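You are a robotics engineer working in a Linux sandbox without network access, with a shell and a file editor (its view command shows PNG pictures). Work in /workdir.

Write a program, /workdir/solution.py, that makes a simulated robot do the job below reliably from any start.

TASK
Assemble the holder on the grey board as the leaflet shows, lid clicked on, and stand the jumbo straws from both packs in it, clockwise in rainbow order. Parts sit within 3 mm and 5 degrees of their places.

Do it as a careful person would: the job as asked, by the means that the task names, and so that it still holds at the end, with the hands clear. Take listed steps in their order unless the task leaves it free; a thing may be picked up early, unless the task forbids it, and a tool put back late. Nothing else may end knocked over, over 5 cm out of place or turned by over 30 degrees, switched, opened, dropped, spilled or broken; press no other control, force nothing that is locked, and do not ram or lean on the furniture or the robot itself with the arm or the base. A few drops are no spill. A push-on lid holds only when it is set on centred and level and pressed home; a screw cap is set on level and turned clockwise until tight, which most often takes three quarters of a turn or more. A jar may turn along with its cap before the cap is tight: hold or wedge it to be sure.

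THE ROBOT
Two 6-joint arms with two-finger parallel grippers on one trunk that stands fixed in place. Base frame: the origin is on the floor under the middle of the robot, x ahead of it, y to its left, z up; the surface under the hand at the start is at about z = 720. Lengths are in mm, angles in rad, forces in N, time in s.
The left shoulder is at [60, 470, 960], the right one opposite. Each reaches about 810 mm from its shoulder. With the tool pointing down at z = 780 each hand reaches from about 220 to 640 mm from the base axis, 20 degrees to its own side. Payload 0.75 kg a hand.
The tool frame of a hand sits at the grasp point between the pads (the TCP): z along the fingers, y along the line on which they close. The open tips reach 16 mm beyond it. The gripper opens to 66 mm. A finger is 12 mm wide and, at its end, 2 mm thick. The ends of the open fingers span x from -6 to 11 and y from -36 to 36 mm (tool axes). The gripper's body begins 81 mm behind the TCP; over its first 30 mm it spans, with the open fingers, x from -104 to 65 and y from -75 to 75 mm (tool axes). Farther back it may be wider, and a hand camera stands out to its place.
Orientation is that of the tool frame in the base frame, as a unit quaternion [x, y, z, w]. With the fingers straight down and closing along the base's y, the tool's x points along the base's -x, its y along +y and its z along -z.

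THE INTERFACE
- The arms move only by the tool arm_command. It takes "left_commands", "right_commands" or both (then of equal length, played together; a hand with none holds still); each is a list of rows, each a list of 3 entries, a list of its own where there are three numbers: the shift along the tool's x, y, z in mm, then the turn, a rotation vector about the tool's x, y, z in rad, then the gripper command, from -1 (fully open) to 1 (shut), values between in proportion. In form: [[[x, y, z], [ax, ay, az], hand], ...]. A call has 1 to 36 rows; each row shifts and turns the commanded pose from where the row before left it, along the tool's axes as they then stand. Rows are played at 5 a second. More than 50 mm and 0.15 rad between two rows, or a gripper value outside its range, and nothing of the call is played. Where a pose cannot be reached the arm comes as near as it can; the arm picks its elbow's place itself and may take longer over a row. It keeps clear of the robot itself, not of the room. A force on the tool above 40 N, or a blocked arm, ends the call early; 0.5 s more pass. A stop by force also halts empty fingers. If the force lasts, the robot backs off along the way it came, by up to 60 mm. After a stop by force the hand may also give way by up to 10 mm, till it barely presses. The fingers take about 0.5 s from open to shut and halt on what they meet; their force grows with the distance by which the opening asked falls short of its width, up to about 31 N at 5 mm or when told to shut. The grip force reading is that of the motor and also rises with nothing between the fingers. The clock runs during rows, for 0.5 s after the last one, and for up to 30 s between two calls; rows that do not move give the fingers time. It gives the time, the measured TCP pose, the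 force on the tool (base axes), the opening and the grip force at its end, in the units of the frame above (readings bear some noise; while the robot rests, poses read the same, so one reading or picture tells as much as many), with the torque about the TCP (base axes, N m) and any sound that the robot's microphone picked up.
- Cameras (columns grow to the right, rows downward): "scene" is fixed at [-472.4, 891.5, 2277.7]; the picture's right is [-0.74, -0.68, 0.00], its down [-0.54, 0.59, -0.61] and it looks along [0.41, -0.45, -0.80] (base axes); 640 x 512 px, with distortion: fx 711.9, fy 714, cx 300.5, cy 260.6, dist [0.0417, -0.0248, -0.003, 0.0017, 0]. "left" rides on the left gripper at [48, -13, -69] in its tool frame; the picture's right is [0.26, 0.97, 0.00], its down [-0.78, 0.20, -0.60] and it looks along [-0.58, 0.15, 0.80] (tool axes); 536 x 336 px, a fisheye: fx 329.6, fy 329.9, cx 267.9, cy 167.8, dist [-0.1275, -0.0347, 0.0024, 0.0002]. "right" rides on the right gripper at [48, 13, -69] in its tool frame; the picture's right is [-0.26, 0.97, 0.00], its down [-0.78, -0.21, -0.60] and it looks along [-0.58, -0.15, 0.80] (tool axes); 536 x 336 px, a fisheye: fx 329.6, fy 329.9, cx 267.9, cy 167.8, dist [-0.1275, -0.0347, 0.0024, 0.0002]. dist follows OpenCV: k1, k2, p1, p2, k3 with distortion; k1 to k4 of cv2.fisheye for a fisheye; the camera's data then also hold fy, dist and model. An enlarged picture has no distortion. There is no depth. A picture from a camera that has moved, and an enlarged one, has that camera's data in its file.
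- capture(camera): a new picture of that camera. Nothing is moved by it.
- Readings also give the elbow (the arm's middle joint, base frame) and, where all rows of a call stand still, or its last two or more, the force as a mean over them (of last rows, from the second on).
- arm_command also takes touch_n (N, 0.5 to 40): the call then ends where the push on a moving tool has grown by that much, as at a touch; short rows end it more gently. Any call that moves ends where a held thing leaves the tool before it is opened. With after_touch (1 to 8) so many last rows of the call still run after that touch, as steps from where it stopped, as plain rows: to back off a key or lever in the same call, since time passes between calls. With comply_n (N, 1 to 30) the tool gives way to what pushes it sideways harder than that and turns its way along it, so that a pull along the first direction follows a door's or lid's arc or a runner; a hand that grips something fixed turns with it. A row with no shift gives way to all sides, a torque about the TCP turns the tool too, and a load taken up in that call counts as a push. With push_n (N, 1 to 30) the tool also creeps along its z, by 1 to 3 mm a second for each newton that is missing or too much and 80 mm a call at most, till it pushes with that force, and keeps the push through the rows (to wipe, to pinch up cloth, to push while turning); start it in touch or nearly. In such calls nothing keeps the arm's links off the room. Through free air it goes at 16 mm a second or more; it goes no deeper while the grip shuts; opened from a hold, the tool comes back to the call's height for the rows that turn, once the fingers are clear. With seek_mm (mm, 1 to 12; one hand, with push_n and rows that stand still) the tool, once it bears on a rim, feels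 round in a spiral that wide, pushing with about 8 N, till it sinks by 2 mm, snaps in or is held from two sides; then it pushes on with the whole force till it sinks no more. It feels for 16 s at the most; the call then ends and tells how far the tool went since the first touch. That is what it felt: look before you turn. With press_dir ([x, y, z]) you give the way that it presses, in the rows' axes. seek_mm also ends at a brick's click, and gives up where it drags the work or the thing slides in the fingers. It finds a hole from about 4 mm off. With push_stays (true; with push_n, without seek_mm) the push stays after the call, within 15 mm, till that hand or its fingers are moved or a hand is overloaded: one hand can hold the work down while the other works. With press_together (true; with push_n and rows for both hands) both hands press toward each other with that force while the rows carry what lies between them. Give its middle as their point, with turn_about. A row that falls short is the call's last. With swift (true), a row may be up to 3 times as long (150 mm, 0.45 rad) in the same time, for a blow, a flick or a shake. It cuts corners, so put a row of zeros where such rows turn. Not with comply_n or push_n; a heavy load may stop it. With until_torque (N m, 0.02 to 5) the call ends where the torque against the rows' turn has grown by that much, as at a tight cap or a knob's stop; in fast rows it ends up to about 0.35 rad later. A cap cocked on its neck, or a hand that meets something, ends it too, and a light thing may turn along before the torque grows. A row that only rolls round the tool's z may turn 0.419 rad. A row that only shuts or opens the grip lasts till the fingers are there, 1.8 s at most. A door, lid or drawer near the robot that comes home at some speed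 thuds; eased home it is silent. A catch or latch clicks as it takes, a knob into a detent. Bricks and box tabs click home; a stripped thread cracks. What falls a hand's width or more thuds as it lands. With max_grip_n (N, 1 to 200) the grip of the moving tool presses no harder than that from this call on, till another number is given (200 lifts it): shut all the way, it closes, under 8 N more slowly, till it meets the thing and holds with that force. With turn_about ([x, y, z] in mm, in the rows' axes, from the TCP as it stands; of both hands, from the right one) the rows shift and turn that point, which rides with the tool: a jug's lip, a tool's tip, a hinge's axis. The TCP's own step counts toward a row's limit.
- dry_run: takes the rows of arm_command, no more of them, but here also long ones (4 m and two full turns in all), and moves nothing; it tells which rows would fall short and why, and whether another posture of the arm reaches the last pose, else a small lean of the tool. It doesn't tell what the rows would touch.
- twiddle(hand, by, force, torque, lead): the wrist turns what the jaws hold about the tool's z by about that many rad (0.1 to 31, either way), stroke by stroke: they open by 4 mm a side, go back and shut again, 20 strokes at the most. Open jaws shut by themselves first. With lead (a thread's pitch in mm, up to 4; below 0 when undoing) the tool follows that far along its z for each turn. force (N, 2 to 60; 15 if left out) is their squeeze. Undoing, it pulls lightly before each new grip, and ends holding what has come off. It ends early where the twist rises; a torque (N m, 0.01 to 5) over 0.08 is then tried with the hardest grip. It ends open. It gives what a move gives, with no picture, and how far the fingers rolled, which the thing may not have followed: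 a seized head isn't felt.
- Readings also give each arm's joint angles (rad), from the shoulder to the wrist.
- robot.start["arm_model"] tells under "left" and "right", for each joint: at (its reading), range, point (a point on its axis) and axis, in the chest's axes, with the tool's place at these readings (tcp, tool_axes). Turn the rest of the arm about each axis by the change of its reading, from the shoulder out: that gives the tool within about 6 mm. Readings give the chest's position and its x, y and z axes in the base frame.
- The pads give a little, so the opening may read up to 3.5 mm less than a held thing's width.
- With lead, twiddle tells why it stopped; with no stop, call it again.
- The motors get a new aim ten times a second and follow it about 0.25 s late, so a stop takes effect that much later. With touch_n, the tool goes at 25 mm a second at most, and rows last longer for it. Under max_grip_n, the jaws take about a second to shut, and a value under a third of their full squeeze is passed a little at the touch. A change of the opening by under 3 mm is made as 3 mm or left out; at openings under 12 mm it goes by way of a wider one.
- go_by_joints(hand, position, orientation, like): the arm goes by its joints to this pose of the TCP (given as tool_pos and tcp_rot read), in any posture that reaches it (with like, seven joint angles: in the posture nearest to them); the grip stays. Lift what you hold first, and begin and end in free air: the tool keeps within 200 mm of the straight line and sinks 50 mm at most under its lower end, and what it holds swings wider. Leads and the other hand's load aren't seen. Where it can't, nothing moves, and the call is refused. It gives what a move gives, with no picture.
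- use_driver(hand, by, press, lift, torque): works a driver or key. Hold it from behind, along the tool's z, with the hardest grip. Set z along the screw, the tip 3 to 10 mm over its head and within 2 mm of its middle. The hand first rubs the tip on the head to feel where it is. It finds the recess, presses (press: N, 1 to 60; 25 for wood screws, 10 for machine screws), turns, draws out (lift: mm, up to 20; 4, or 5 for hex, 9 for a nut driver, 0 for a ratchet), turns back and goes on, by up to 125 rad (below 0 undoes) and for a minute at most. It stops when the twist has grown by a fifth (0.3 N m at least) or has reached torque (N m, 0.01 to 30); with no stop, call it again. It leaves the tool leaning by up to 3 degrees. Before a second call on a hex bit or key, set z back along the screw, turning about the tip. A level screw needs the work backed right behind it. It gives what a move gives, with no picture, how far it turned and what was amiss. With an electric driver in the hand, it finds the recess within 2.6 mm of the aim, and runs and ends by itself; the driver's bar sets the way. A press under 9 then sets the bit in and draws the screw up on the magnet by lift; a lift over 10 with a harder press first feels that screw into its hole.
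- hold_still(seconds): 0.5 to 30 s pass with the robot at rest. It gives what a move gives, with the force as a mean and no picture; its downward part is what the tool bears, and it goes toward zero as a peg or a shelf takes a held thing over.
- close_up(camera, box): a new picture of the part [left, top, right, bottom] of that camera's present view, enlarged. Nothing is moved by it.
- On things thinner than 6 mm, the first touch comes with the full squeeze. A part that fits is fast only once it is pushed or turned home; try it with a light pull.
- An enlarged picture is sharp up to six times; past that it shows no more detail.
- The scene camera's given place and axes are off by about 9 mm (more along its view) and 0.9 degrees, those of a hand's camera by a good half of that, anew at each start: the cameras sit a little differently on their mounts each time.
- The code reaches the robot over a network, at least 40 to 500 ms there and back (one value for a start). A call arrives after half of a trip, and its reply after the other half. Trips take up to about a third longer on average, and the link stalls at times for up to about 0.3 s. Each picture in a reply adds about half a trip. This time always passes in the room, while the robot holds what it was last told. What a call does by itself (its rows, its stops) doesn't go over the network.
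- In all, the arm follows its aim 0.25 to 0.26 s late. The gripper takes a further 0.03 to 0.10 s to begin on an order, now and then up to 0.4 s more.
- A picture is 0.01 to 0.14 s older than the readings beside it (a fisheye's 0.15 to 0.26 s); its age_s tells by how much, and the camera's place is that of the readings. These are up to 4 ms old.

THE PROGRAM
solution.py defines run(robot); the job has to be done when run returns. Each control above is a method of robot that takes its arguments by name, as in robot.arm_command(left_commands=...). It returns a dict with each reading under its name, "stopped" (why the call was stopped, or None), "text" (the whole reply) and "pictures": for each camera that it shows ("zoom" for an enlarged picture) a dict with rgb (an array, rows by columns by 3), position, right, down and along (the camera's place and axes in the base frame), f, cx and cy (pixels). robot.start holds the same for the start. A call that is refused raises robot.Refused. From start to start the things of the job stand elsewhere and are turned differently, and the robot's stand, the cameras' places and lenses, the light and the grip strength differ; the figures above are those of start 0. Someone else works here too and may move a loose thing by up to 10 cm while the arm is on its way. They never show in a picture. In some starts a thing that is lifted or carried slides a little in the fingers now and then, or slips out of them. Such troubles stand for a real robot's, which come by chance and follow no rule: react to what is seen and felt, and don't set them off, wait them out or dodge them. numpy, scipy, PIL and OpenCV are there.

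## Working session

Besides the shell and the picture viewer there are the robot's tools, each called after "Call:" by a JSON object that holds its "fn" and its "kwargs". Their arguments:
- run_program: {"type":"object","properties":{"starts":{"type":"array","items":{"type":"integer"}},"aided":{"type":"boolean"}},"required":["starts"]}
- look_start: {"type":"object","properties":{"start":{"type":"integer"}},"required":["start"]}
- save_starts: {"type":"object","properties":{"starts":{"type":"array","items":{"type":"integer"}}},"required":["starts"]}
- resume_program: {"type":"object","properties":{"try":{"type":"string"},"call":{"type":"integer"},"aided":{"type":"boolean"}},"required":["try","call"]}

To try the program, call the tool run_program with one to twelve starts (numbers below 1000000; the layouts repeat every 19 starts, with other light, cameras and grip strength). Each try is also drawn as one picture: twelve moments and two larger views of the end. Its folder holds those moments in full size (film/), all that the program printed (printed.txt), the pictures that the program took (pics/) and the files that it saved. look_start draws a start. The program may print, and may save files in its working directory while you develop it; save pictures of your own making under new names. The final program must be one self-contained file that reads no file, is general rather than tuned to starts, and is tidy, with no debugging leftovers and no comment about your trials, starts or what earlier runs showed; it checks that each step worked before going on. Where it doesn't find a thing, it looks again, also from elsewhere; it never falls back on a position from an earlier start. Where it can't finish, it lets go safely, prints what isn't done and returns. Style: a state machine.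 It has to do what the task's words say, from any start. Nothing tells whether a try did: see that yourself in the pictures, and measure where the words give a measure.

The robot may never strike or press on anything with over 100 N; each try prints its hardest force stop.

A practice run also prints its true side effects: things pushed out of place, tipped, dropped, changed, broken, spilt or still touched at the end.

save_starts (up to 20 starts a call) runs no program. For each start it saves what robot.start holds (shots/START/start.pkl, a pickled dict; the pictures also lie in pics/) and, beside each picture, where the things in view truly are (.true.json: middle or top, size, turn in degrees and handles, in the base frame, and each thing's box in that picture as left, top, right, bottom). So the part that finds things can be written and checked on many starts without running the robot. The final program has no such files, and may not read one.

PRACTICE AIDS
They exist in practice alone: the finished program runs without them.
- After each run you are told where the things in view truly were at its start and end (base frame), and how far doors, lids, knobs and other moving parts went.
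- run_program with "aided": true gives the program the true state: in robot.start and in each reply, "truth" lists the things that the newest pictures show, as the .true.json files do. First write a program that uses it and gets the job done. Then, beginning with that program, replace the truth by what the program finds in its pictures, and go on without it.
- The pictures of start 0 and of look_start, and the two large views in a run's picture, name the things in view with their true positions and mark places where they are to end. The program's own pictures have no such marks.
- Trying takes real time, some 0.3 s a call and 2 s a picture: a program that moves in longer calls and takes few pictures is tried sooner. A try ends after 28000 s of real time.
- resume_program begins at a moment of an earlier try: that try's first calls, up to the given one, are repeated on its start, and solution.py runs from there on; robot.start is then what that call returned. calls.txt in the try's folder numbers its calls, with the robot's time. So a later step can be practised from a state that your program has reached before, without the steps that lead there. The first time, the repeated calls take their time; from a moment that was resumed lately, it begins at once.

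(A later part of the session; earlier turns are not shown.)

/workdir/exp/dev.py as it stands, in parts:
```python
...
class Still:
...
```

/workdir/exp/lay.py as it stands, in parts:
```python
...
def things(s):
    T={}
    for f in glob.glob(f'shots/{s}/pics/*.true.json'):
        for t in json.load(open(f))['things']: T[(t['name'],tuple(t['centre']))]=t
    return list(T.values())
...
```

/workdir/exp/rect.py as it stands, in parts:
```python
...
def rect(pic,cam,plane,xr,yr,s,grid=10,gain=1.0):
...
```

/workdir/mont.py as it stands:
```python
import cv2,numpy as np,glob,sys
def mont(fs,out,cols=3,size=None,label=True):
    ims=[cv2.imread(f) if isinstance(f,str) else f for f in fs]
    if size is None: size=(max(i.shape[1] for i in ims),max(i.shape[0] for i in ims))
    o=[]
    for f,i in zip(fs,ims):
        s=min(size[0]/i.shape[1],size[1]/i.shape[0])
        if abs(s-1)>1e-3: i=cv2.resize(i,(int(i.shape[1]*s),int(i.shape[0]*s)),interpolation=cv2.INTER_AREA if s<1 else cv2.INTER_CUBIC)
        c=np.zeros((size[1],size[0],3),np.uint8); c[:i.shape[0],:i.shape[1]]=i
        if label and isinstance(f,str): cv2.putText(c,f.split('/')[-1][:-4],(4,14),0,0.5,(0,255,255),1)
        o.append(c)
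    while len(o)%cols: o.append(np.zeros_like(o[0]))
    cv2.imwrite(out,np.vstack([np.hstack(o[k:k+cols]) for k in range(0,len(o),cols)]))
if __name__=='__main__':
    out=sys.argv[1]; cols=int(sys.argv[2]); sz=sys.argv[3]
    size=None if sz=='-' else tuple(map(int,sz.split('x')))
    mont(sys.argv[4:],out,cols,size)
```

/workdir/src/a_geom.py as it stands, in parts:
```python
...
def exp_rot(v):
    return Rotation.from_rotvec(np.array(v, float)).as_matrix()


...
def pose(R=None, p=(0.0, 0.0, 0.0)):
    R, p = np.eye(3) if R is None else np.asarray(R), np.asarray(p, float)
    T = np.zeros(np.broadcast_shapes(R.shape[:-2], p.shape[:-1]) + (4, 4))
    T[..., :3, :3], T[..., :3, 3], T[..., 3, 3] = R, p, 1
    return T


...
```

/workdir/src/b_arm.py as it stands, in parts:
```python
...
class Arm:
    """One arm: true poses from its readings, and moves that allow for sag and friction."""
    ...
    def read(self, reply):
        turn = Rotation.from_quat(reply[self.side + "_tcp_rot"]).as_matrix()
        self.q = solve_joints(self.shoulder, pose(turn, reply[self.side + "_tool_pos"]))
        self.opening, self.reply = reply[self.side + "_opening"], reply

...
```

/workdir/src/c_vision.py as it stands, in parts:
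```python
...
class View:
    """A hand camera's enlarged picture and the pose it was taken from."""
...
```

```bash
cd /workdir; cat exp/dev.py exp/rect.py exp/fake.py exp/lay.py exp/e6.py
```

```text
import pickle,glob,os,time
for f in sorted(glob.glob('/workdir/src/[a-f]_*.py')): exec(compile(open(f).read(),f,'exec'))
exec(open('/workdir/mont.py').read().split("if __name__")[0])
np.set_printoptions(precision=2,suppress=True,linewidth=200)
class Still:
    def __init__(s,start): s.start=start
def draw(view,pic,model,T,cyl=(),im=None,gain=1.0):
    im=np.clip(pic['rgb'][...,::-1]*gain,0,255).astype('u1').copy() if im is None else im
    M=invert(view.cam)@T
    for P,t,c in model(invert(M)[:3,3]):
        if not len(P): continue
        P=P[~hidden(apply(T,P),view.cam[:3,3],cyl)]
        for u in view.pixels(apply(M,P)):
            if np.abs(u).max()<5000: cv2.circle(im,tuple(int(round(x*16)) for x in u),14,(255,0,255) if c[0]!='-' else (255,255,0),-1,cv2.LINE_AA,4)
    cs,_=cv2.findContours((view.free>.5).astype('u1'),cv2.RETR_LIST,cv2.CHAIN_APPROX_NONE); cv2.drawContours(im,cs,-1,(0,128,255),1)
    return im
import pickle
exec(open('src/a_geom.py').read()); exec(open('src/b_arm.py').read()); exec(open('mont.py').read().split("if __name__")[0])
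def rect(pic,cam,plane,xr,yr,s,grid=10,gain=1.0):
    u,v=np.meshgrid(np.arange(xr[0],xr[1],1/s),np.arange(yr[1],yr[0],-1/s))
    X=apply(invert(cam)@plane,np.stack([u,v,0*u],-1).reshape(-1,3)).reshape(u.shape+(3,))
    im=cv2.remap(pic['rgb'][...,::-1].copy(),(X[...,0]/X[...,2]*pic['f']+pic['cx']).astype('f4'),(X[...,1]/X[...,2]*pic['f']+pic['cy']).astype('f4'),cv2.INTER_CUBIC)
    im=np.clip(im*gain,0,255).astype('u1'); o=im.copy()
    for x in range(int(np.ceil(xr[0]/grid))*grid,xr[1],grid):
        c=int((x-xr[0])*s); cv2.line(o,(c,0),(c,o.shape[0]),(0,255,255) if x%(5*grid)==0 else (255,255,0))
    for y in range(int(np.ceil(yr[0]/grid))*grid,yr[1],grid):
        c=int((yr[1]-y)*s); cv2.line(o,(0,c),(o.shape[1],c),(0,255,255) if y%(5*grid)==0 else (255,255,0))
    im=cv2.addWeighted(im,.8,o,.2,0)
    for x in range(int(np.ceil(xr[0]/grid/2))*grid*2,xr[1],2*grid): cv2.putText(im,str(x),(int((x-xr[0])*s)-8,12),0,.36,(0,0,255))
    for y in range(int(np.ceil(yr[0]/grid/2))*grid*2,yr[1],2*grid): cv2.putText(im,str(y),(0,int((yr[1]-y)*s)+4),0,.36,(0,0,255))
    return im
"""A kinematic stand-in, to catch errors before a real run."""
import pickle,sys
src=open('solution.py').read(); exec(src)
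class Fake:
    class Refused(Exception): pass
    def __init__(s,st):
        s.start=pickle.load(open(f'shots/{st}/start.pkl','rb')); s.r=dict(s.start); s.n=0
        s.T={a:pose(Rotation.from_quat(s.r[a+'_tcp_rot']).as_matrix(),s.r[a+'_tool_pos']) for a in ('left','right')}
    def rep(s):
        s.n+=1
        for a,T in s.T.items(): s.r[a+'_tcp_rot']=Rotation.from_matrix(T[:3,:3]).as_quat(); s.r[a+'_tool_pos']=T[:3,3].copy()
        return dict(s.r)
    def arm_command(s,**k):
        for a in s.T:
            for d,w,g in k.get(a+'_commands',[]):
                assert np.linalg.norm(d)<=50 and np.linalg.norm(w)<=.15 and -1<=g<=1
                s.T[a]=s.T[a]@twist(np.r_[w,d])
        return s.rep()
    def go_by_joints(s,hand,position,orientation,**k): s.T[hand]=pose(Rotation.from_quat(orientation).as_matrix(),position); return s.rep()
    def close_up(s,camera,box): r=s.rep(); print('  box',camera,box,s.T[camera][:3,3].round()); r['pictures']={'zoom':None}; return r
    def capture(s,camera): r=s.rep(); r['pictures']={camera:None}; return r
import os; f=Fake(int(sys.argv[1])); os.chdir('/tmp'); run(f); print(f.n,'calls')
import json,glob,numpy as np
def things(s):
    T={}
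    for f in glob.glob(f'shots/{s}/pics/*.true.json'):
        for t in json.load(open(f))['things']: T[(t['name'],tuple(t['centre']))]=t
    return list(T.values())
def cup_of(T):
    g=lambda n:[t for t in T if t['name']==n]
    if g('straw holder'): return np.array(g('straw holder')[0]['centre'])
    if g('holder lid'): return np.array(g('holder lid')[0]['centre'])-[0,137,0]
    return np.array(g('drain insert')[0]['centre'])+[0,135,0]
if __name__=='__main__':
  for s in range(19):
    T=things(s); g=lambda n:[t for t in T if t['name']==n]
    cup=cup_of(T)
    lf=g('straw holder leaflet'); lf=np.array(lf[0]['centre']) if lf else cup+[210,0,0]
    out=f'{s:2d} cup {cup[:2]} front {lf[0]-96:.0f} '
    for sg in (1,-1):
        S=sorted([t for t in g('jumbo straw') if sg*(t['centre'][1]-cup[1])>0],key=lambda t:t['centre'][0])
        if not S: out+=' | none'; continue
        t=S[-1]; a=np.radians(t['yaw']); d=np.array([np.cos(a),np.sin(a)]); c=np.array(t['centre'][:2])
        e=c-105*d; p=c-210*d; n=np.array(S[0]['centre'][:2])-210*d
        out+=f" | n={len(S)} yaw {t['yaw']:5.0f} free dx {e[0]-lf[0]+96:4.0f} dy {sg*(e[1]-lf[1])-210:4.0f} end dx {p[0]-lf[0]+96:4.0f} dy {sg*(p[1]-lf[1])-210:4.0f} near x {n[0]:.0f}"
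    print(out)
import pickle
np.set_printoptions(precision=2,suppress=True,linewidth=200)
LOG=[]
class View:
    def __init__(s,arm,pic): LOG.append(dict(side=arm.side,pic=pic,q=arm.q.copy(),opening=arm.opening,mount=arm.mount))
def jmove(a,q):
    n=int(np.linalg.norm((q-a.q)*[1,1,1,.5,.5,.5])/0.06)+1
    a.follow(np.linspace(a.q,q,n+1)[1:]); print(a.side,'miss',(a.q-q)*1000,a.tool()[:3,3]-a.tool(q)[:3,3])
def vp(a,P,h,t,d):
    R=tool_axes(np.radians(h),np.radians(t)); E=a.eye()
    return pose(R,np.array(P)-R@(E[:3,3]+d*E[:3,2]))
def box(P,r): return np.array(P)+r*np.array([[1,0,0],[-1,0,0],[0,1,0],[0,-1,0],[0,0,1],[0,0,-1.]])
def run(robot):
    L,R=Arm(robot,'left'),Arm(robot,'right')
    for a in (L,R):
        a.take_up_aim(); jmove(a,a.joints_for(pose(tool_axes(0,0),[330,a.sign*330,1080])))
    # start 7: cup 470,-40
    cup=np.array([470,-40,780.]); ins=np.array([470,-175,734.]); pk=np.array([478,-370,737.]); pl=np.array([491,305,737.])
    def see(a,P,h,t,d,r,tag):
        q=a.joints_for(vp(a,P,h,t,d))
        if not np.isfinite(q).all(): print('no reach',tag); return
        jmove(a,q); a.look(box(P,r)); LOG[-1]['tag']=tag
    see(R,pk+[0,0,0],-90,-36,330,140,'pack top')
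    see(R,pk+[0,50,0],-90,-5,230,100,'pack front')
    see(R,pk+[-40,55,0],-90,0,170,45,'rail front')
    see(R,pk+[-40,55,0],0,10,190,55,'rail side')
    see(R,pk+[-40,55,0],0,-36,200,55,'rail top')
    see(R,pk+[0,0,0],0,0,300,130,'pack side')
    see(R,ins,30,-15,260,75,'insert top')
    see(R,ins+[0,0,35],40,10,260,75,'insert side')
    see(R,cup,50,-5,330,100,'cup')
    see(R,[650,-50,850],20,10,420,250,'leaflet')
    jmove(R,R.joints_for(pose(tool_axes(0,0),[330,-330,1080])))
    see(L,pl,90,-36,330,140,'pack top')
    see(L,pl+[0,-50,0],90,-5,230,100,'pack front')
    see(L,[650,-50,850],-35,25,470,250,'leaflet')
    see(L,[640,60,830],-25,25,380,160,'leaflet')
    # the right hand, seen by the left
    for h in (0,90,-90):
        jmove(L,L.joints_for(pose(tool_axes(0,0),[330,330,1080])))
        jmove(R,R.joints_for(pose(tool_axes(np.radians(h),0),[380,-200,1020])))
        see(L,[380,-200,1120],-90,54,450,170,'hand')
        if h==90:
            R.set_jaws(12); L.look(box([380,-200,1080],100)); LOG[-1]['tag']='hand12'
            for w in (66,40,26,12):
                R.set_jaws(w); r=robot.capture(camera='right'); LOG.append(dict(tag='fingers',side='right',pic=r['pictures']['right'],q=R.q,opening=R.opening,mount=R.mount))
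            R.set_jaws(66)
    pickle.dump(dict(log=LOG,start=robot.start),open('log.pkl','wb'))
```

View /workdir/start0/pics/000_scene.png

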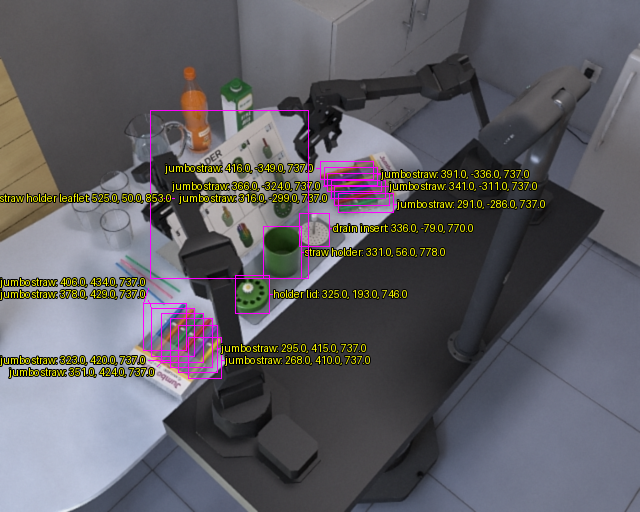

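```bash
cd /workdir; python exp/lay.py; cat mont.py; cat exp/t2.py; ls v | head -80; python -c "
import json
for t in json.load(open('shots/7/pics/000_scene.true.json'))['things']: print({k:v for k,v in t.items() if k!='box'})
" | cut -c1-260
```

```text
 0 cup [331.  56.] front 429  | n=6 yaw   100 free dx   -5 dy   71 end dx   13 dy  -33 near x 304 | n=6 yaw  -117 free dx   35 dy   95 end dx   82 dy    2 near x 386
 1 cup [465.  61.] front 579  | n=6 yaw    80 free dx  -33 dy   14 end dx  -51 dy  -90 near x 390 | n=6 yaw  -100 free dx   68 dy   45 end dx   86 dy  -59 near x 527
 2 cup [479.  69.] front 593  | n=6 yaw    79 free dx  -44 dy   13 end dx  -64 dy  -90 near x 391 | n=6 yaw   -86 free dx  -65 dy   67 end dx  -73 dy  -37 near x 380
 3 cup [302.  11.] front 429  | n=6 yaw    91 free dx    7 dy   64 end dx    9 dy  -41 near x 298 | n=6 yaw  -107 free dx   46 dy   75 end dx   76 dy  -26 near x 371
 4 cup [500. -51.] front 614  | n=6 yaw    89 free dx    2 dy   21 end dx    0 dy  -84 near x 474 | n=6 yaw   -88 free dx    2 dy   40 end dx   -1 dy  -65 near x 473
 5 cup [420.  36.] front 534  | n=6 yaw    80 free dx  -57 dy   45 end dx  -75 dy  -59 near x 322 | n=6 yaw   -93 free dx   19 dy   54 end dx   25 dy  -51 near x 420
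 6 cup [315.  12.] front 429  | n=6 yaw   102 free dx   -4 dy   57 end dx   18 dy  -45 near x 310 | n=6 yaw  -108 free dx   57 dy   45 end dx   90 dy  -55 near x 386
 7 cup [470. -40.] front 584  | n=6 yaw    88 free dx  -23 dy   30 end dx  -26 dy  -75 near x 418 | n=6 yaw   -87 free dx  -32 dy   57 end dx  -38 dy  -48 near x 406
 8 cup [381.  96.] front 479  | n=6 yaw    84 free dx  -34 dy   48 end dx  -45 dy  -57 near x 295 | n=6 yaw   -88 free dx   53 dy   52 end dx   50 dy  -53 near x 389
 9 cup [322.   0.] front 429  | n=6 yaw   100 free dx    7 dy   72 end dx   25 dy  -32 near x 316 | n=6 yaw   -70 free dx  -51 dy   42 end dx  -87 dy  -56 near x 211
10 cup [297.  86.] front 429  | n=6 yaw    99 free dx    9 dy   34 end dx   26 dy  -69 near x 317 | n=6 yaw   -95 free dx   29 dy   31 end dx   38 dy  -73 near x 328
11 cup [298. -16.] front 429  | n=6 yaw   109 free dx   15 dy   42 end dx   49 dy  -58 near x 346 | n=6 yaw   -91 free dx   -2 dy   43 end dx   -0 dy  -62 near x 289
12 cup [407. -59.] front 521  | n=6 yaw   100 free dx    6 dy   41 end dx   24 dy  -63 near x 407 | n=6 yaw   -87 free dx   90 dy    8 end dx   84 dy  -97 near x 465
13 cup [509.  66.] front 623  | n=6 yaw    82 free dx  -51 dy   28 end dx  -65 dy  -76 near x 419 | n=6 yaw  -107 free dx   45 dy   73 end dx   75 dy  -28 near x 564
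14 cup [412. -51.] front 526  | n=6 yaw    92 free dx  -22 dy   62 end dx  -19 dy  -43 near x 367 | n=6 yaw   -84 free dx   54 dy   41 end dx   43 dy  -64 near x 430
15 cup [453.  34.] front 567  | n=6 yaw   102 free dx   22 dy   97 end dx   44 dy   -5 near x 474 | n=6 yaw   -73 free dx   28 dy   12 end dx   -2 dy  -89 near x 431
16 cup [300. -66.] front 429  | n=6 yaw   105 free dx   19 dy   67 end dx   46 dy  -35 near x 340 | n=6 yaw   -97 free dx  -15 dy   48 end dx   -2 dy  -56 near x 288
17 cup [464.  13.] front 578  | n=6 yaw   101 free dx   15 dy   64 end dx   35 dy  -39 near x 475 | n=6 yaw   -96 free dx   18 dy   64 end dx   29 dy  -41 near x 468
18 cup [316.  90.] front 429  | n=6 yaw    90 free dx  -44 dy   65 end dx  -44 dy  -40 near x 245 | n=6 yaw   -85 free dx   41 dy   21 end dx   32 dy  -83 near x 322
import cv2,numpy as np,glob,sys
def mont(fs,out,cols=3,size=None,label=True):
    ims=[cv2.imread(f) if isinstance(f,str) else f for f in fs]
    if size is None: size=(max(i.shape[1] for i in ims),max(i.shape[0] for i in ims))
    o=[]
    for f,i in zip(fs,ims):
        s=min(size[0]/i.shape[1],size[1]/i.shape[0])
        if abs(s-1)>1e-3: i=cv2.resize(i,(int(i.shape[1]*s),int(i.shape[0]*s)),interpolation=cv2.INTER_AREA if s<1 else cv2.INTER_CUBIC)
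        c=np.zeros((size[1],size[0],3),np.uint8); c[:i.shape[0],:i.shape[1]]=i
        if label and isinstance(f,str): cv2.putText(c,f.split('/')[-1][:-4],(4,14),0,0.5,(0,255,255),1)
        o.append(c)
    while len(o)%cols: o.append(np.zeros_like(o[0]))
    cv2.imwrite(out,np.vstack([np.hstack(o[k:k+cols]) for k in range(0,len(o),cols)]))
if __name__=='__main__':
    out=sys.argv[1]; cols=int(sys.argv[2]); sz=sys.argv[3]
    size=None if sz=='-' else tuple(map(int,sz.split('x')))
    mont(sys.argv[4:],out,cols,size)
exec(open('exp/rect.py').read()); exec(open('exp/dev.py').read())
D=pickle.load(open('runs/011_start7/log.pkl','rb')); L=D['log']; A={s:Arm(Still(D['start']),s) for s in ('left','right')}
V=lambda i:View(A[L[i]['side']],L[i]['pic'])
ims=[]
for i in (6,7):
    v=V(i); T,sc=sweep(v,disc_outline,upright(480,-150,734,np.radians(-92)),110,3.0)
    for k in range(2): T=Fit([v],disc_outline,T,[.04,.04,.01,20,20,20]).T
    im=rect(L[i]['pic'],v.cam,T,(-50,50),(-50,50),8,grid=1000)
    g=im.mean(2).astype('f4'); m=(g<0.7*cv2.medianBlur(g.astype('u1'),71)).astype('u1'); n,l,st,ce=cv2.connectedComponentsWithStats(m)
    P=np.array([[c[0]/8-50,50-c[1]/8,s[4]/64] for c,s in zip(ce,st) if 6<s[4]/64<14]); r=np.hypot(P[:,0],P[:,1]); a=np.degrees(np.arctan2(P[:,1],P[:,0]))
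    for lo,hi in ((10,20),(20,30),(30,40)):
        k=(r>lo)&(r<hi); print(r[k].mean().round(2),r[k].std().round(2),np.sqrt(P[k,2].mean()/np.pi).round(2),np.sort(a[k]).round(1))
    if i==7:
        e=apply(invert(T),v.cam[:3,3]); h=heading_of(e)
        ims.append(rect(L[i]['pic'],v.cam,T@pose(spin(2,h+np.pi/2)@spin(0,np.pi/2)),(-50,50),(-15,95),6,gain=1.5))
def six(eye):
    out=[]
    for k,c in enumerate(COL):
        S=lying(0,(k-2.5)*28,0,0)
        for P,t,ch in straw_model(c,0,95)(apply(invert(S),eye)): out.append((apply(S,P),t@S[:3,:3].T,ch))
    return out
for i,COL,T0 in ((10,'blue orange green red purple yellow'.split(),upright(491,200,737,np.radians(88))),(11,'blue orange green red purple yellow'.split(),upright(491,200,737,np.radians(88))),(0,'green red blue yellow purple orange'.split(),upright(481,-310,737,np.radians(-87))),(5,'green red blue yellow purple orange'.split(),upright(481,-310,737,np.radians(-87)))):
    v=V(i); T,sc=sweep(v,six,T0,60,3.0,np.radians([-4,-2,0,2,4]))
    for k in range(2): f=Fit([v],six,T,[.03,.03,.03,20,20,20]); T=f.T
    print(i,sc,f.share,T[:3,3],np.degrees(log_rot(T[:3,:3])))
    if i in (10,0):
        ims.append(rect(L[i]['pic'],v.cam,T@upright(0,0,14),(-10,230),(-110,110),3,gain=1.5))
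        ims.append(rect(L[i]['pic'],v.cam,T@upright(0,0,0),(-10,230),(-110,110),3,gain=1.5))
    if i==5: ims.append(rect(L[i]['pic'],v.cam,T@upright(0,-89,0)@pose(spin(0,np.pi/2)),(-10,170),(-60,100),4,gain=2))
mont(ims[1:3]+ims[3:4]+ims[5:],'v/m.png',2); mont(ims[:1],'v/m2.png',1)
a.png
b.png
m.png
m2.png
p.png
sc0.png
sc12.png
sc18.png
sc6.png
{'name': 'straw holder', 'centre': [470.0, -40.0, 778.0], 'size': [100.0, 100.0, 105.0], 'yaw': -92.0, 'tilt': 0, 'foot_top_z': [726.0, 831.0]}
{'name': 'drain insert', 'centre': [465.0, -175.0, 770.0], 'size': [85.0, 85.0, 88.0], 'yaw': -92.0, 'tilt': 0, 'foot_top_z': [726.0, 814.0]}
{'name': 'jumbo straw', 'centre': [425.0, 308.0, 737.0], 'size': [12.0, 12.0, 210.0], 'yaw': 88.0, 'tilt': 90, 'foot_top_z': [731.0, 743.0]}
{'name': 'jumbo straw', 'centre': [453.0, 308.0, 737.0], 'size': [12.0, 12.0, 210.0], 'yaw': 88.0, 'tilt': 90, 'foot_top_z': [731.0, 743.0]}
{'name': 'jumbo straw', 'centre': [481.0, 307.0, 737.0], 'size': [12.0, 12.0, 210.0], 'yaw': 88.0, 'tilt': 90, 'foot_top_z': [731.0, 743.0]}
{'name': 'jumbo straw', 'centre': [509.0, 306.0, 737.0], 'size': [12.0, 12.0, 210.0], 'yaw': 88.0, 'tilt': 90, 'foot_top_z': [731.0, 743.0]}
{'name': 'jumbo straw', 'centre': [537.0, 305.0, 737.0], 'size': [12.0, 12.0, 210.0], 'yaw': 88.0, 'tilt': 90, 'foot_top_z': [731.0, 743.0]}
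{'name': 'jumbo straw', 'centre': [565.0, 305.0, 737.0], 'size': [12.0, 12.0, 210.0], 'yaw': 88.0, 'tilt': 90, 'foot_top_z': [731.0, 743.0]}
{'name': 'jumbo straw', 'centre': [417.0, -418.0, 737.0], 'size': [12.0, 12.0, 210.0], 'yaw': -87.0, 'tilt': 90, 'foot_top_z': [731.0, 743.0]}
{'name': 'jumbo straw', 'centre': [445.0, -417.0, 737.0], 'size': [12.0, 12.0, 210.0], 'yaw': -87.0, 'tilt': 90, 'foot_top_z': [731.0, 743.0]}
{'name': 'jumbo straw', 'centre': [473.0, -416.0, 737.0], 'size': [12.0, 12.0, 210.0], 'yaw': -87.0, 'tilt': 90, 'foot_top_z': [731.0, 743.0]}
{'name': 'jumbo straw', 'centre': [501.0, -415.0, 737.0], 'size': [12.0, 12.0, 210.0], 'yaw': -87.0, 'tilt': 90, 'foot_top_z': [731.0, 743.0]}
{'name': 'jumbo straw', 'centre': [529.0, -413.0, 737.0], 'size': [12.0, 12.0, 210.0], 'yaw': -87.0, 'tilt': 90, 'foot_top_z': [731.0, 743.0]}
{'name': 'jumbo straw', 'centre': [557.0, -412.0, 737.0], 'size': [12.0, 12.0, 210.0], 'yaw': -87.0, 'tilt': 90, 'foot_top_z': [731.0, 743.0]}
{'name': 'holder lid', 'centre': [474.0, 97.0, 746.0], 'size': [107.0, 107.0, 40.0], 'yaw': -92.0, 'tilt': 0, 'foot_top_z': [726.0, 766.0]}
{'name': 'parts board', 'centre': [470.0, -40.0, 723.0], 'size': [388.0, 148.0, 6.0], 'yaw': -92.0, 'tilt': 0, 'foot_top_z': [720.0, 726.0]}
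```

```bash
cd /workdir; cat > exp/v1.py <<'EOF'
exec(open('exp/dev.py').read())
D=pickle.load(open('runs/011_start7/log.pkl','rb')); L=D['log']
g=lambda i:np.clip(L[i]['pic']['rgb'][...,::-1]*1.4,0,255).astype('u1')
print(L[0]['pic']['rgb'].shape)
mont([g(i) for i in (0,1,2,3,4,5)],'v/m.png',3,(560,560))
mont([g(i) for i in (9,12,13,10,11,7)],'v/m2.png',3,(560,560))
EOF
python exp/v1.py
```

```text
(536, 536, 3)
```

View /workdir/v/m.png

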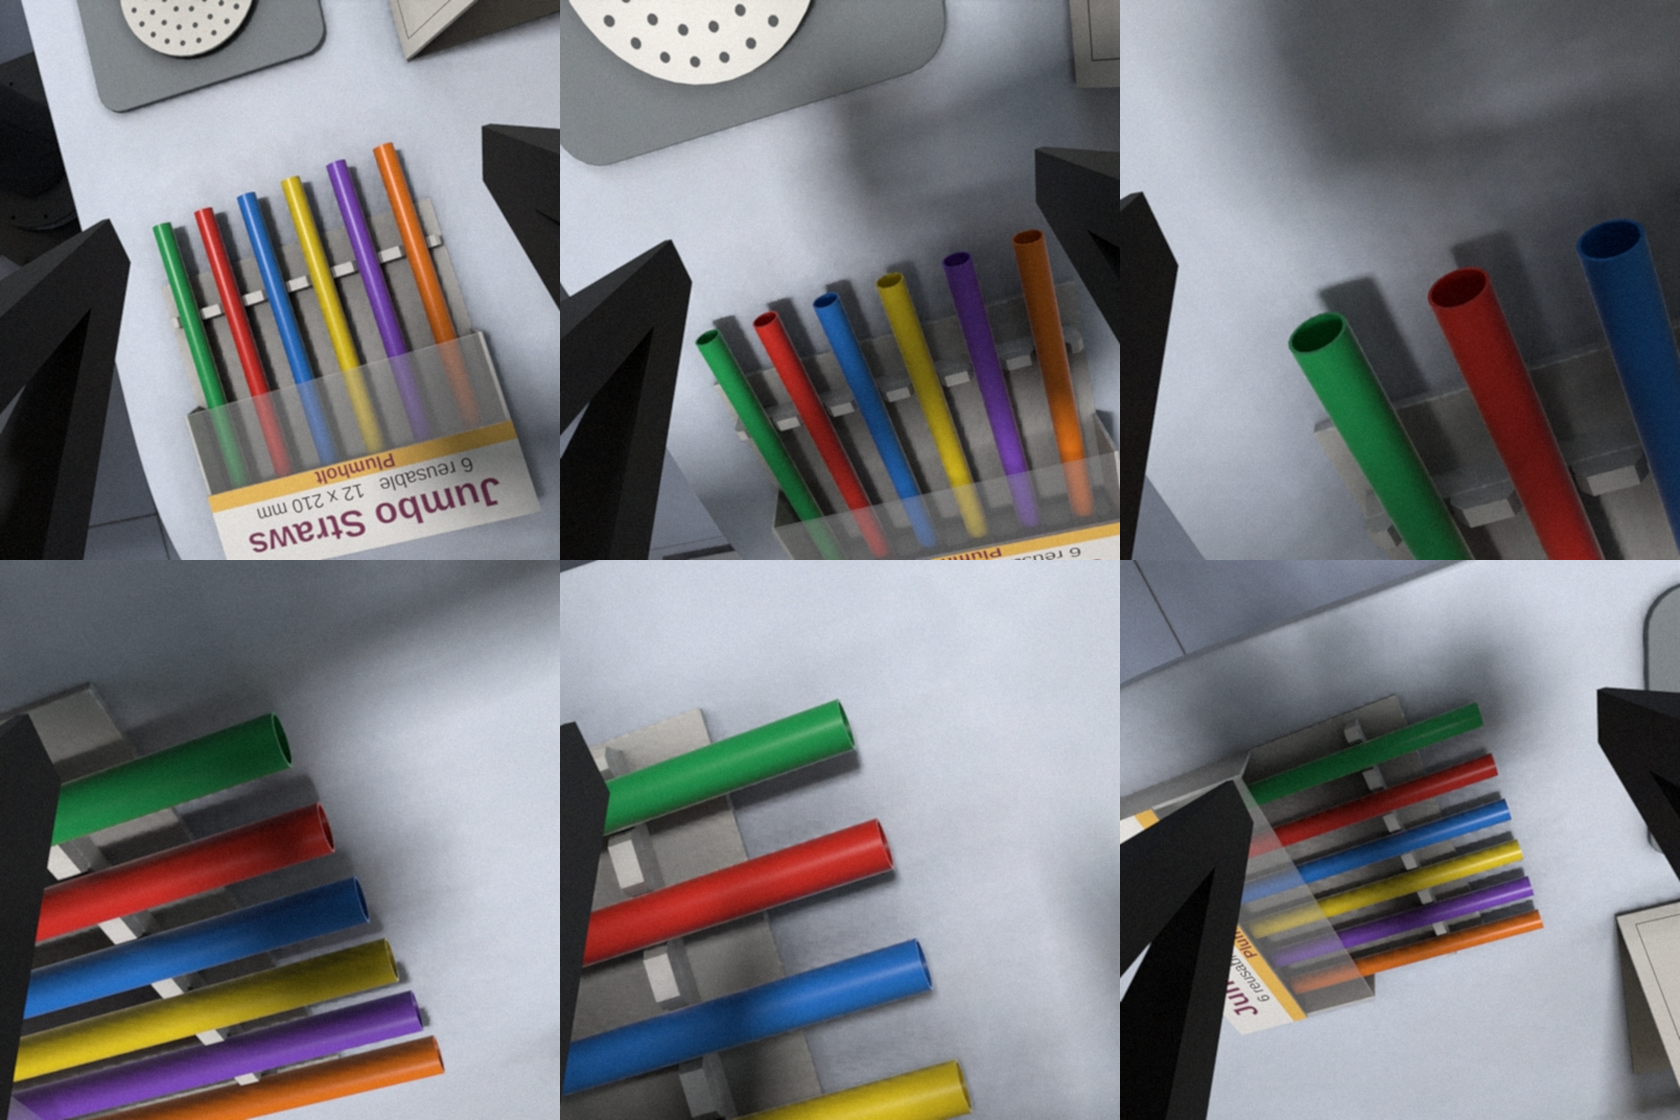

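View /workdir/v/m2.png

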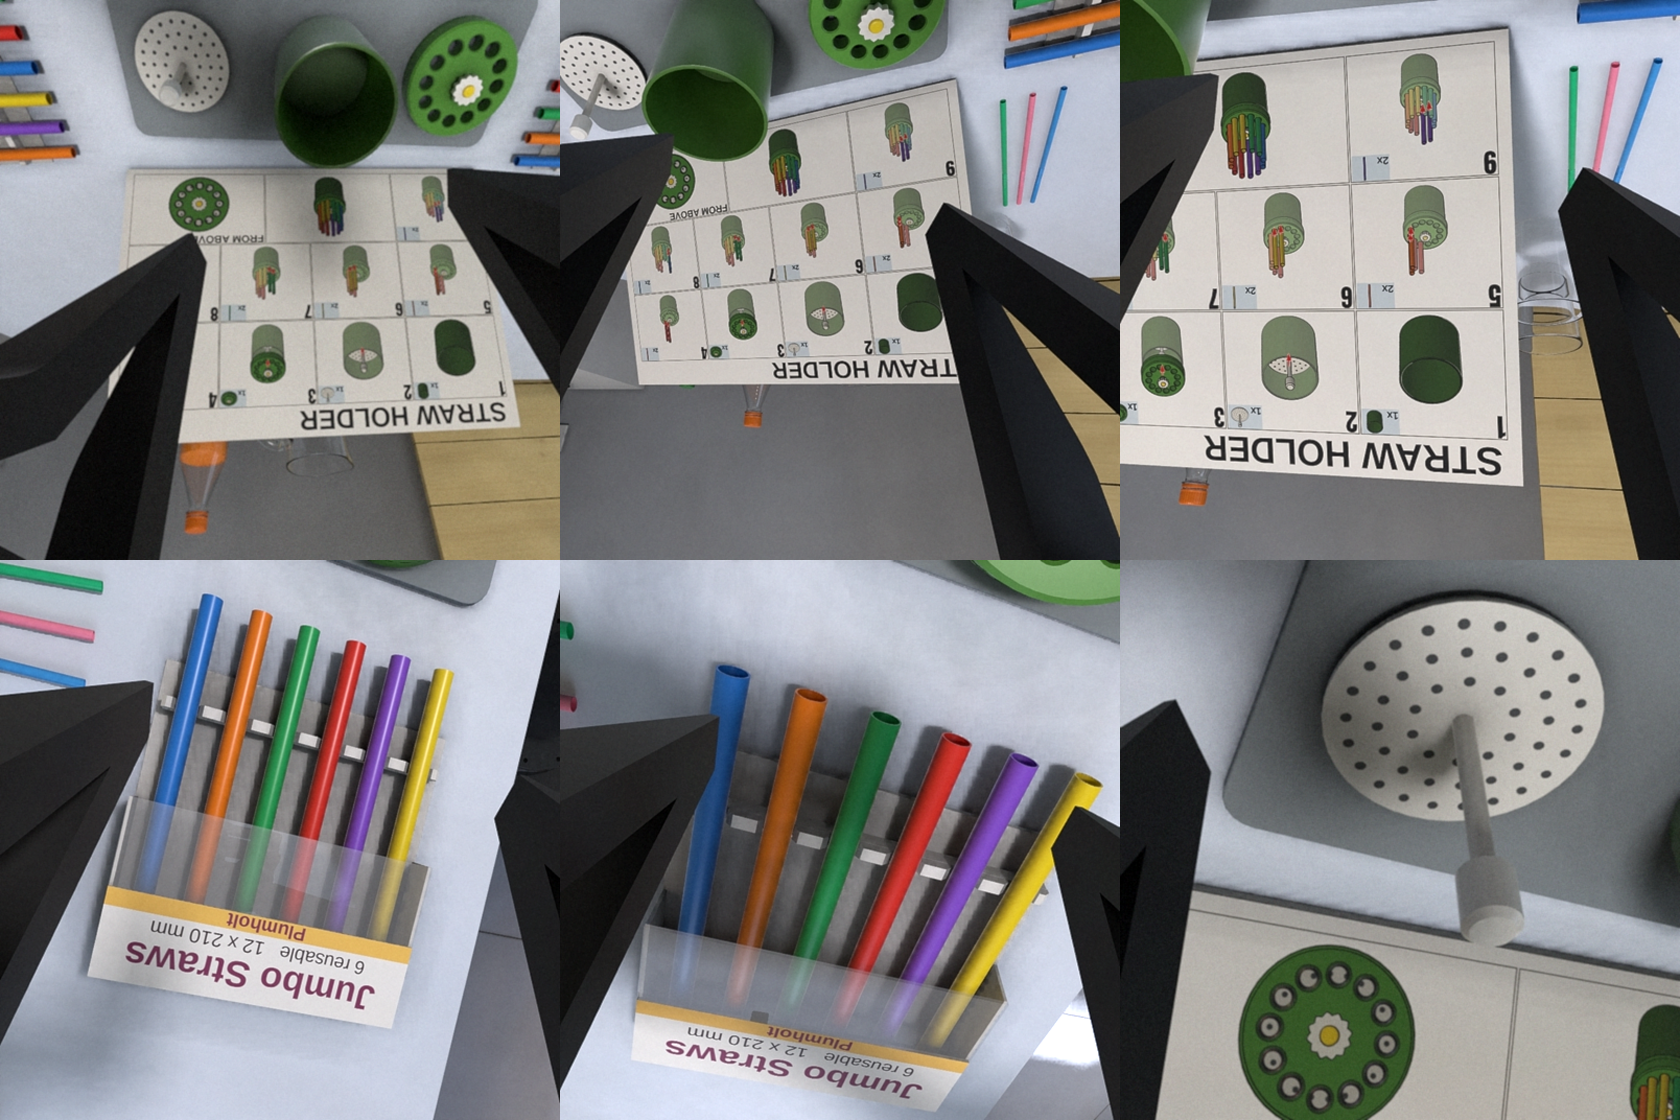

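```bash
cd /workdir; cat > exp/v2.py <<'EOF'
exec(open('exp/rect.py').read()); exec(open('exp/dev.py').read()); exec(open('exp/lay.py').read().split("if __name__")[0])
print([ (t['centre'],t['size'],t['yaw']) for s in (7,0,3,12) for t in things(s) if 'leaflet' in t['name']])
print({t['name'] for s in range(19) for t in things(s)})
print({(t['name'],t['foot_top_z'][0],t['foot_top_z'][1]) for s in range(19) for t in things(s)})
D=pickle.load(open('runs/011_start7/log.pkl','rb')); L=D['log']
# homography from sheet corners picked in the montage (560 px tiles of 536 px pictures)
k=536/560
def pnp(i,uv,XY):
    p=L[i]['pic']; K=np.array([[p['f'],0,p['cx']],[0,p['f'],p['cy']],[0,0,1]])
    ok,r,t=cv2.solvePnP(np.c_[XY,np.zeros(len(XY))].astype(float),np.array(uv,float)*k,K,None,flags=cv2.SOLVEPNP_SQPNP); return pose(exp_rot(r.ravel()),t.ravel())
M=pnp(9,[(130,168),(521,425),(180,443)][:2]+[(493,169),(88,447)],[(210,0),(-210,297),(-210,0),(210,297)]) if 0 else None
A={s:Arm(Still(D['start']),s) for s in ('left','right')}
lf=[t for t in things(7) if 'leaflet' in t['name']][0]; c=lf['centre']
lean=np.radians(27); P=pose(np.array([[0,-1,0],[np.sin(lean),0,np.cos(lean)],[-np.cos(lean),0,np.sin(lean)]]).T,[c[0]-96,c[1],720])
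ims=[]
for i in (9,12):
    v=View(A[L[i]['side']],L[i]['pic'])
    ims.append(rect(L[i]['pic'],v.cam,P,(-250,250),(-30,330),1.7,grid=20,gain=1.3))
mont(ims,'v/m.png',2)
mont([cv2.imread(f'shots/{s}/pics/000_scene.png') for s in (1,3,6,9,12,15)],'v/m2.png',3,(520,416))
EOF
python exp/v2.py
```

```text
[([525.0, 50.0, 853.0], [420.0, 193.0, 265.0], -90.0), ([525.0, 0.0, 853.0], [420.0, 193.0, 265.0], -90.0)]
{'drain insert', 'parts board', 'holder lid', 'straw holder', 'straw pack', 'straw holder leaflet', 'jumbo straw'}
{('straw pack', 720.0, 751.0), ('drain insert', 726.0, 814.0), ('holder lid', 726.0, 766.0), ('jumbo straw', 731.0, 743.0), ('straw holder', 726.0, 831.0), ('straw holder leaflet', 720.0, 985.0), ('parts board', 720.0, 726.0)}Traceback (most recent call last):
  File "/workdir/exp/v2.py", line 13, in <module>
    lf=[t for t in things(7) if 'leaflet' in t['name']][0]; c=lf['centre']
       ~~~~~~~~~~~~~~~~~~~~~~~~~~~~~~~~~~~~~~~~~~~~~~~~^^^
IndexError: list index out of range
```

View /workdir/v/m.png

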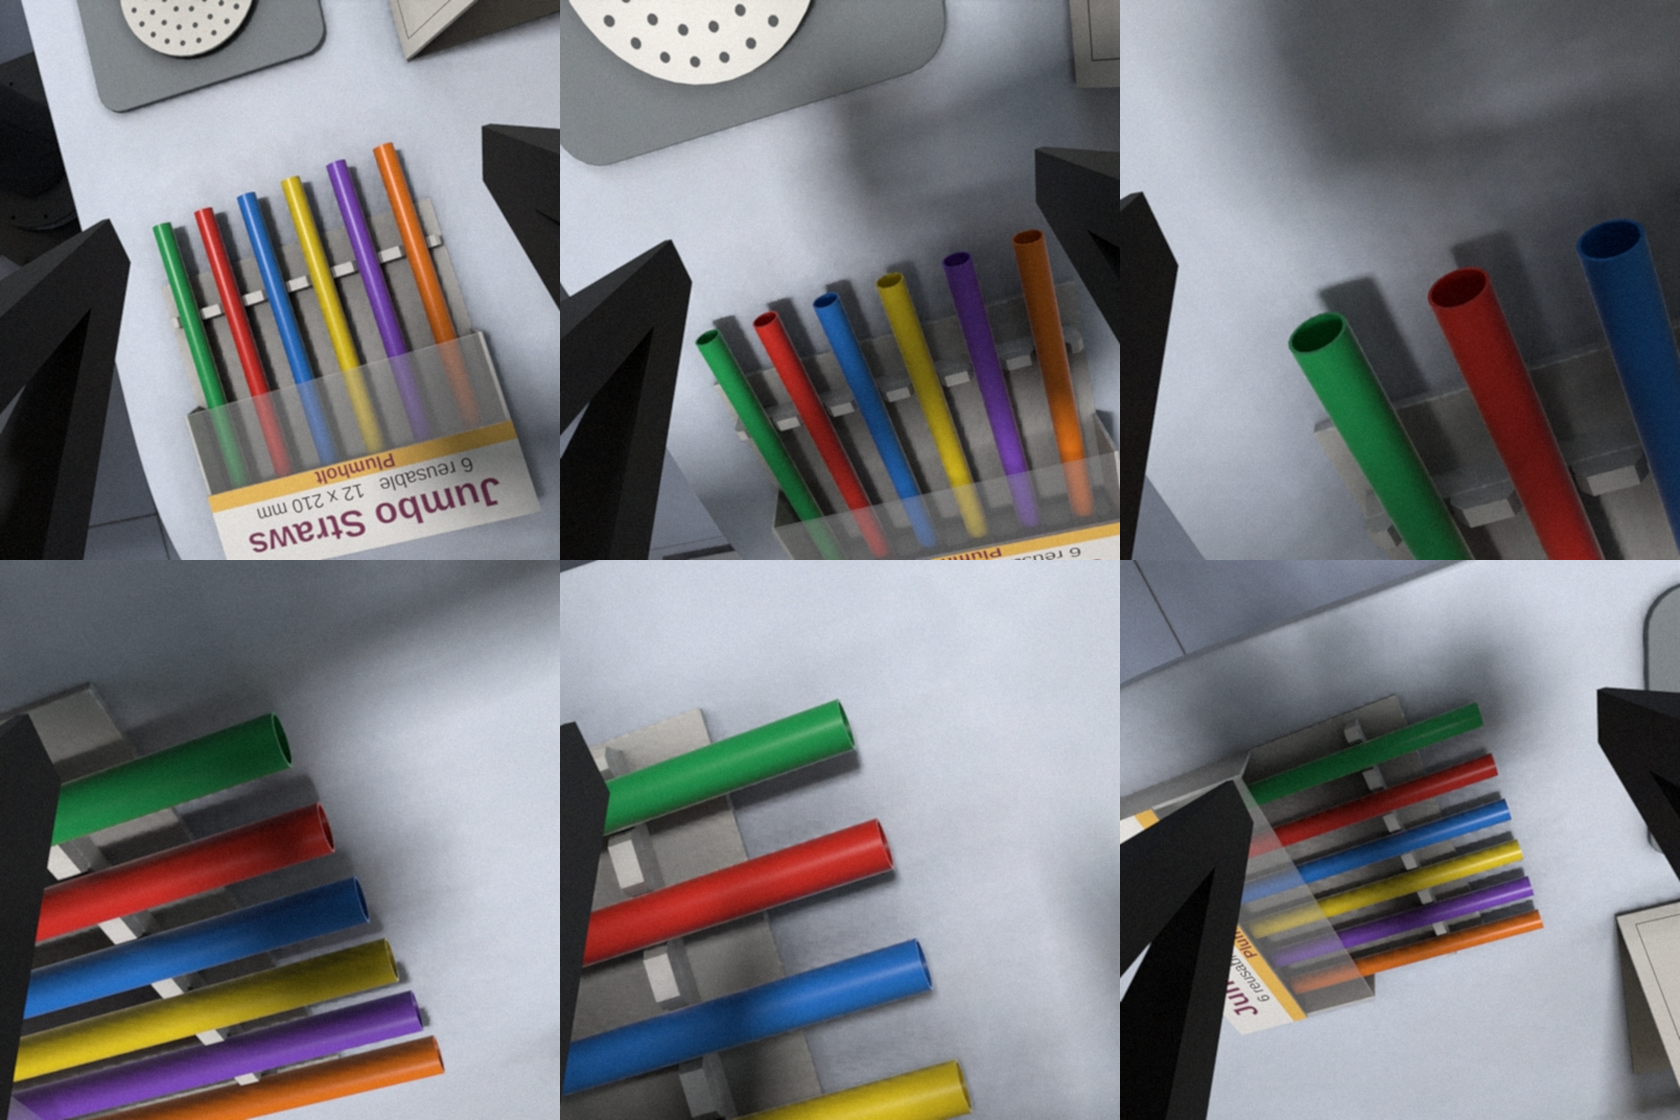

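View /workdir/v/m2.png

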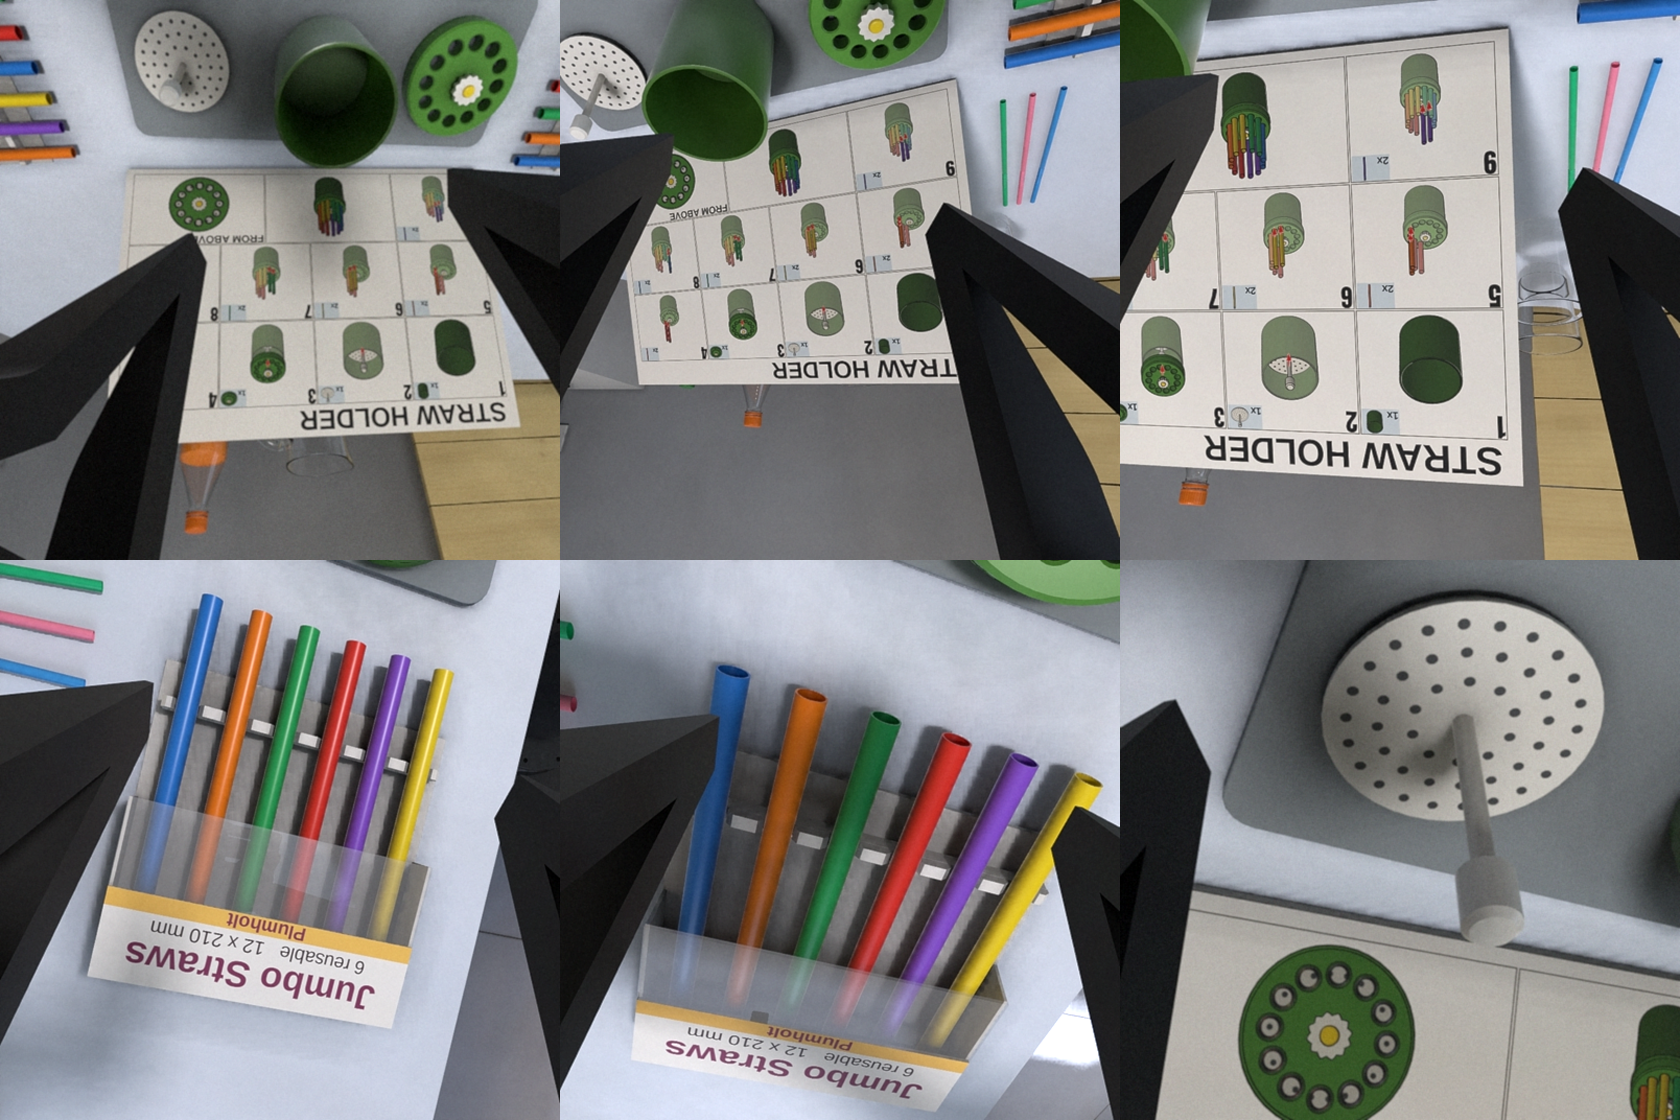

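```bash
cd /workdir; sed -i "s/^lf=\[t for.*/c=[680,-40]/" exp/v2.py; sed -i "s/^print({t\['name'\].*/print([(s,t['centre'],t['size'],t['yaw']) for s in range(19) for t in things(s) if t['name'] in ('straw pack',)][:4]); print([(s,t['centre'][:2],t['yaw'],cup_of(things(s))[:2]) for s in range(19) for t in things(s) if 'leaflet' in t['name']])/" exp/v2.py; python exp/v2.py | cut -c1-1200
```

```text
[([525.0, 50.0, 853.0], [420.0, 193.0, 265.0], -90.0), ([525.0, 0.0, 853.0], [420.0, 193.0, 265.0], -90.0)]
[(14, [523.0, -432.0, 735.0], [179.0, 176.0, 31.0], -84.0)]
[(0, [525.0, 50.0], -90.0, array([331.,  56.])), (3, [525.0, 0.0], -90.0, array([302.,  11.])), (6, [525.0, 0.0], -90.0, array([315.,  12.])), (8, [575.0, 100.0], -90.0, array([381.,  96.])), (9, [525.0, 0.0], -90.0, array([322.,   0.])), (10, [525.0, 100.0], -90.0, array([297.,  86.])), (11, [525.0, 0.0], -90.0, array([298., -16.])), (16, [525.0, -50.0], -90.0, array([300., -66.])), (18, [525.0, 100.0], -90.0, array([316.,  90.]))]
{('drain insert', 726.0, 814.0), ('jumbo straw', 731.0, 743.0), ('parts board', 720.0, 726.0), ('straw holder', 726.0, 831.0), ('straw pack', 720.0, 751.0), ('straw holder leaflet', 720.0, 985.0), ('holder lid', 726.0, 766.0)}
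```

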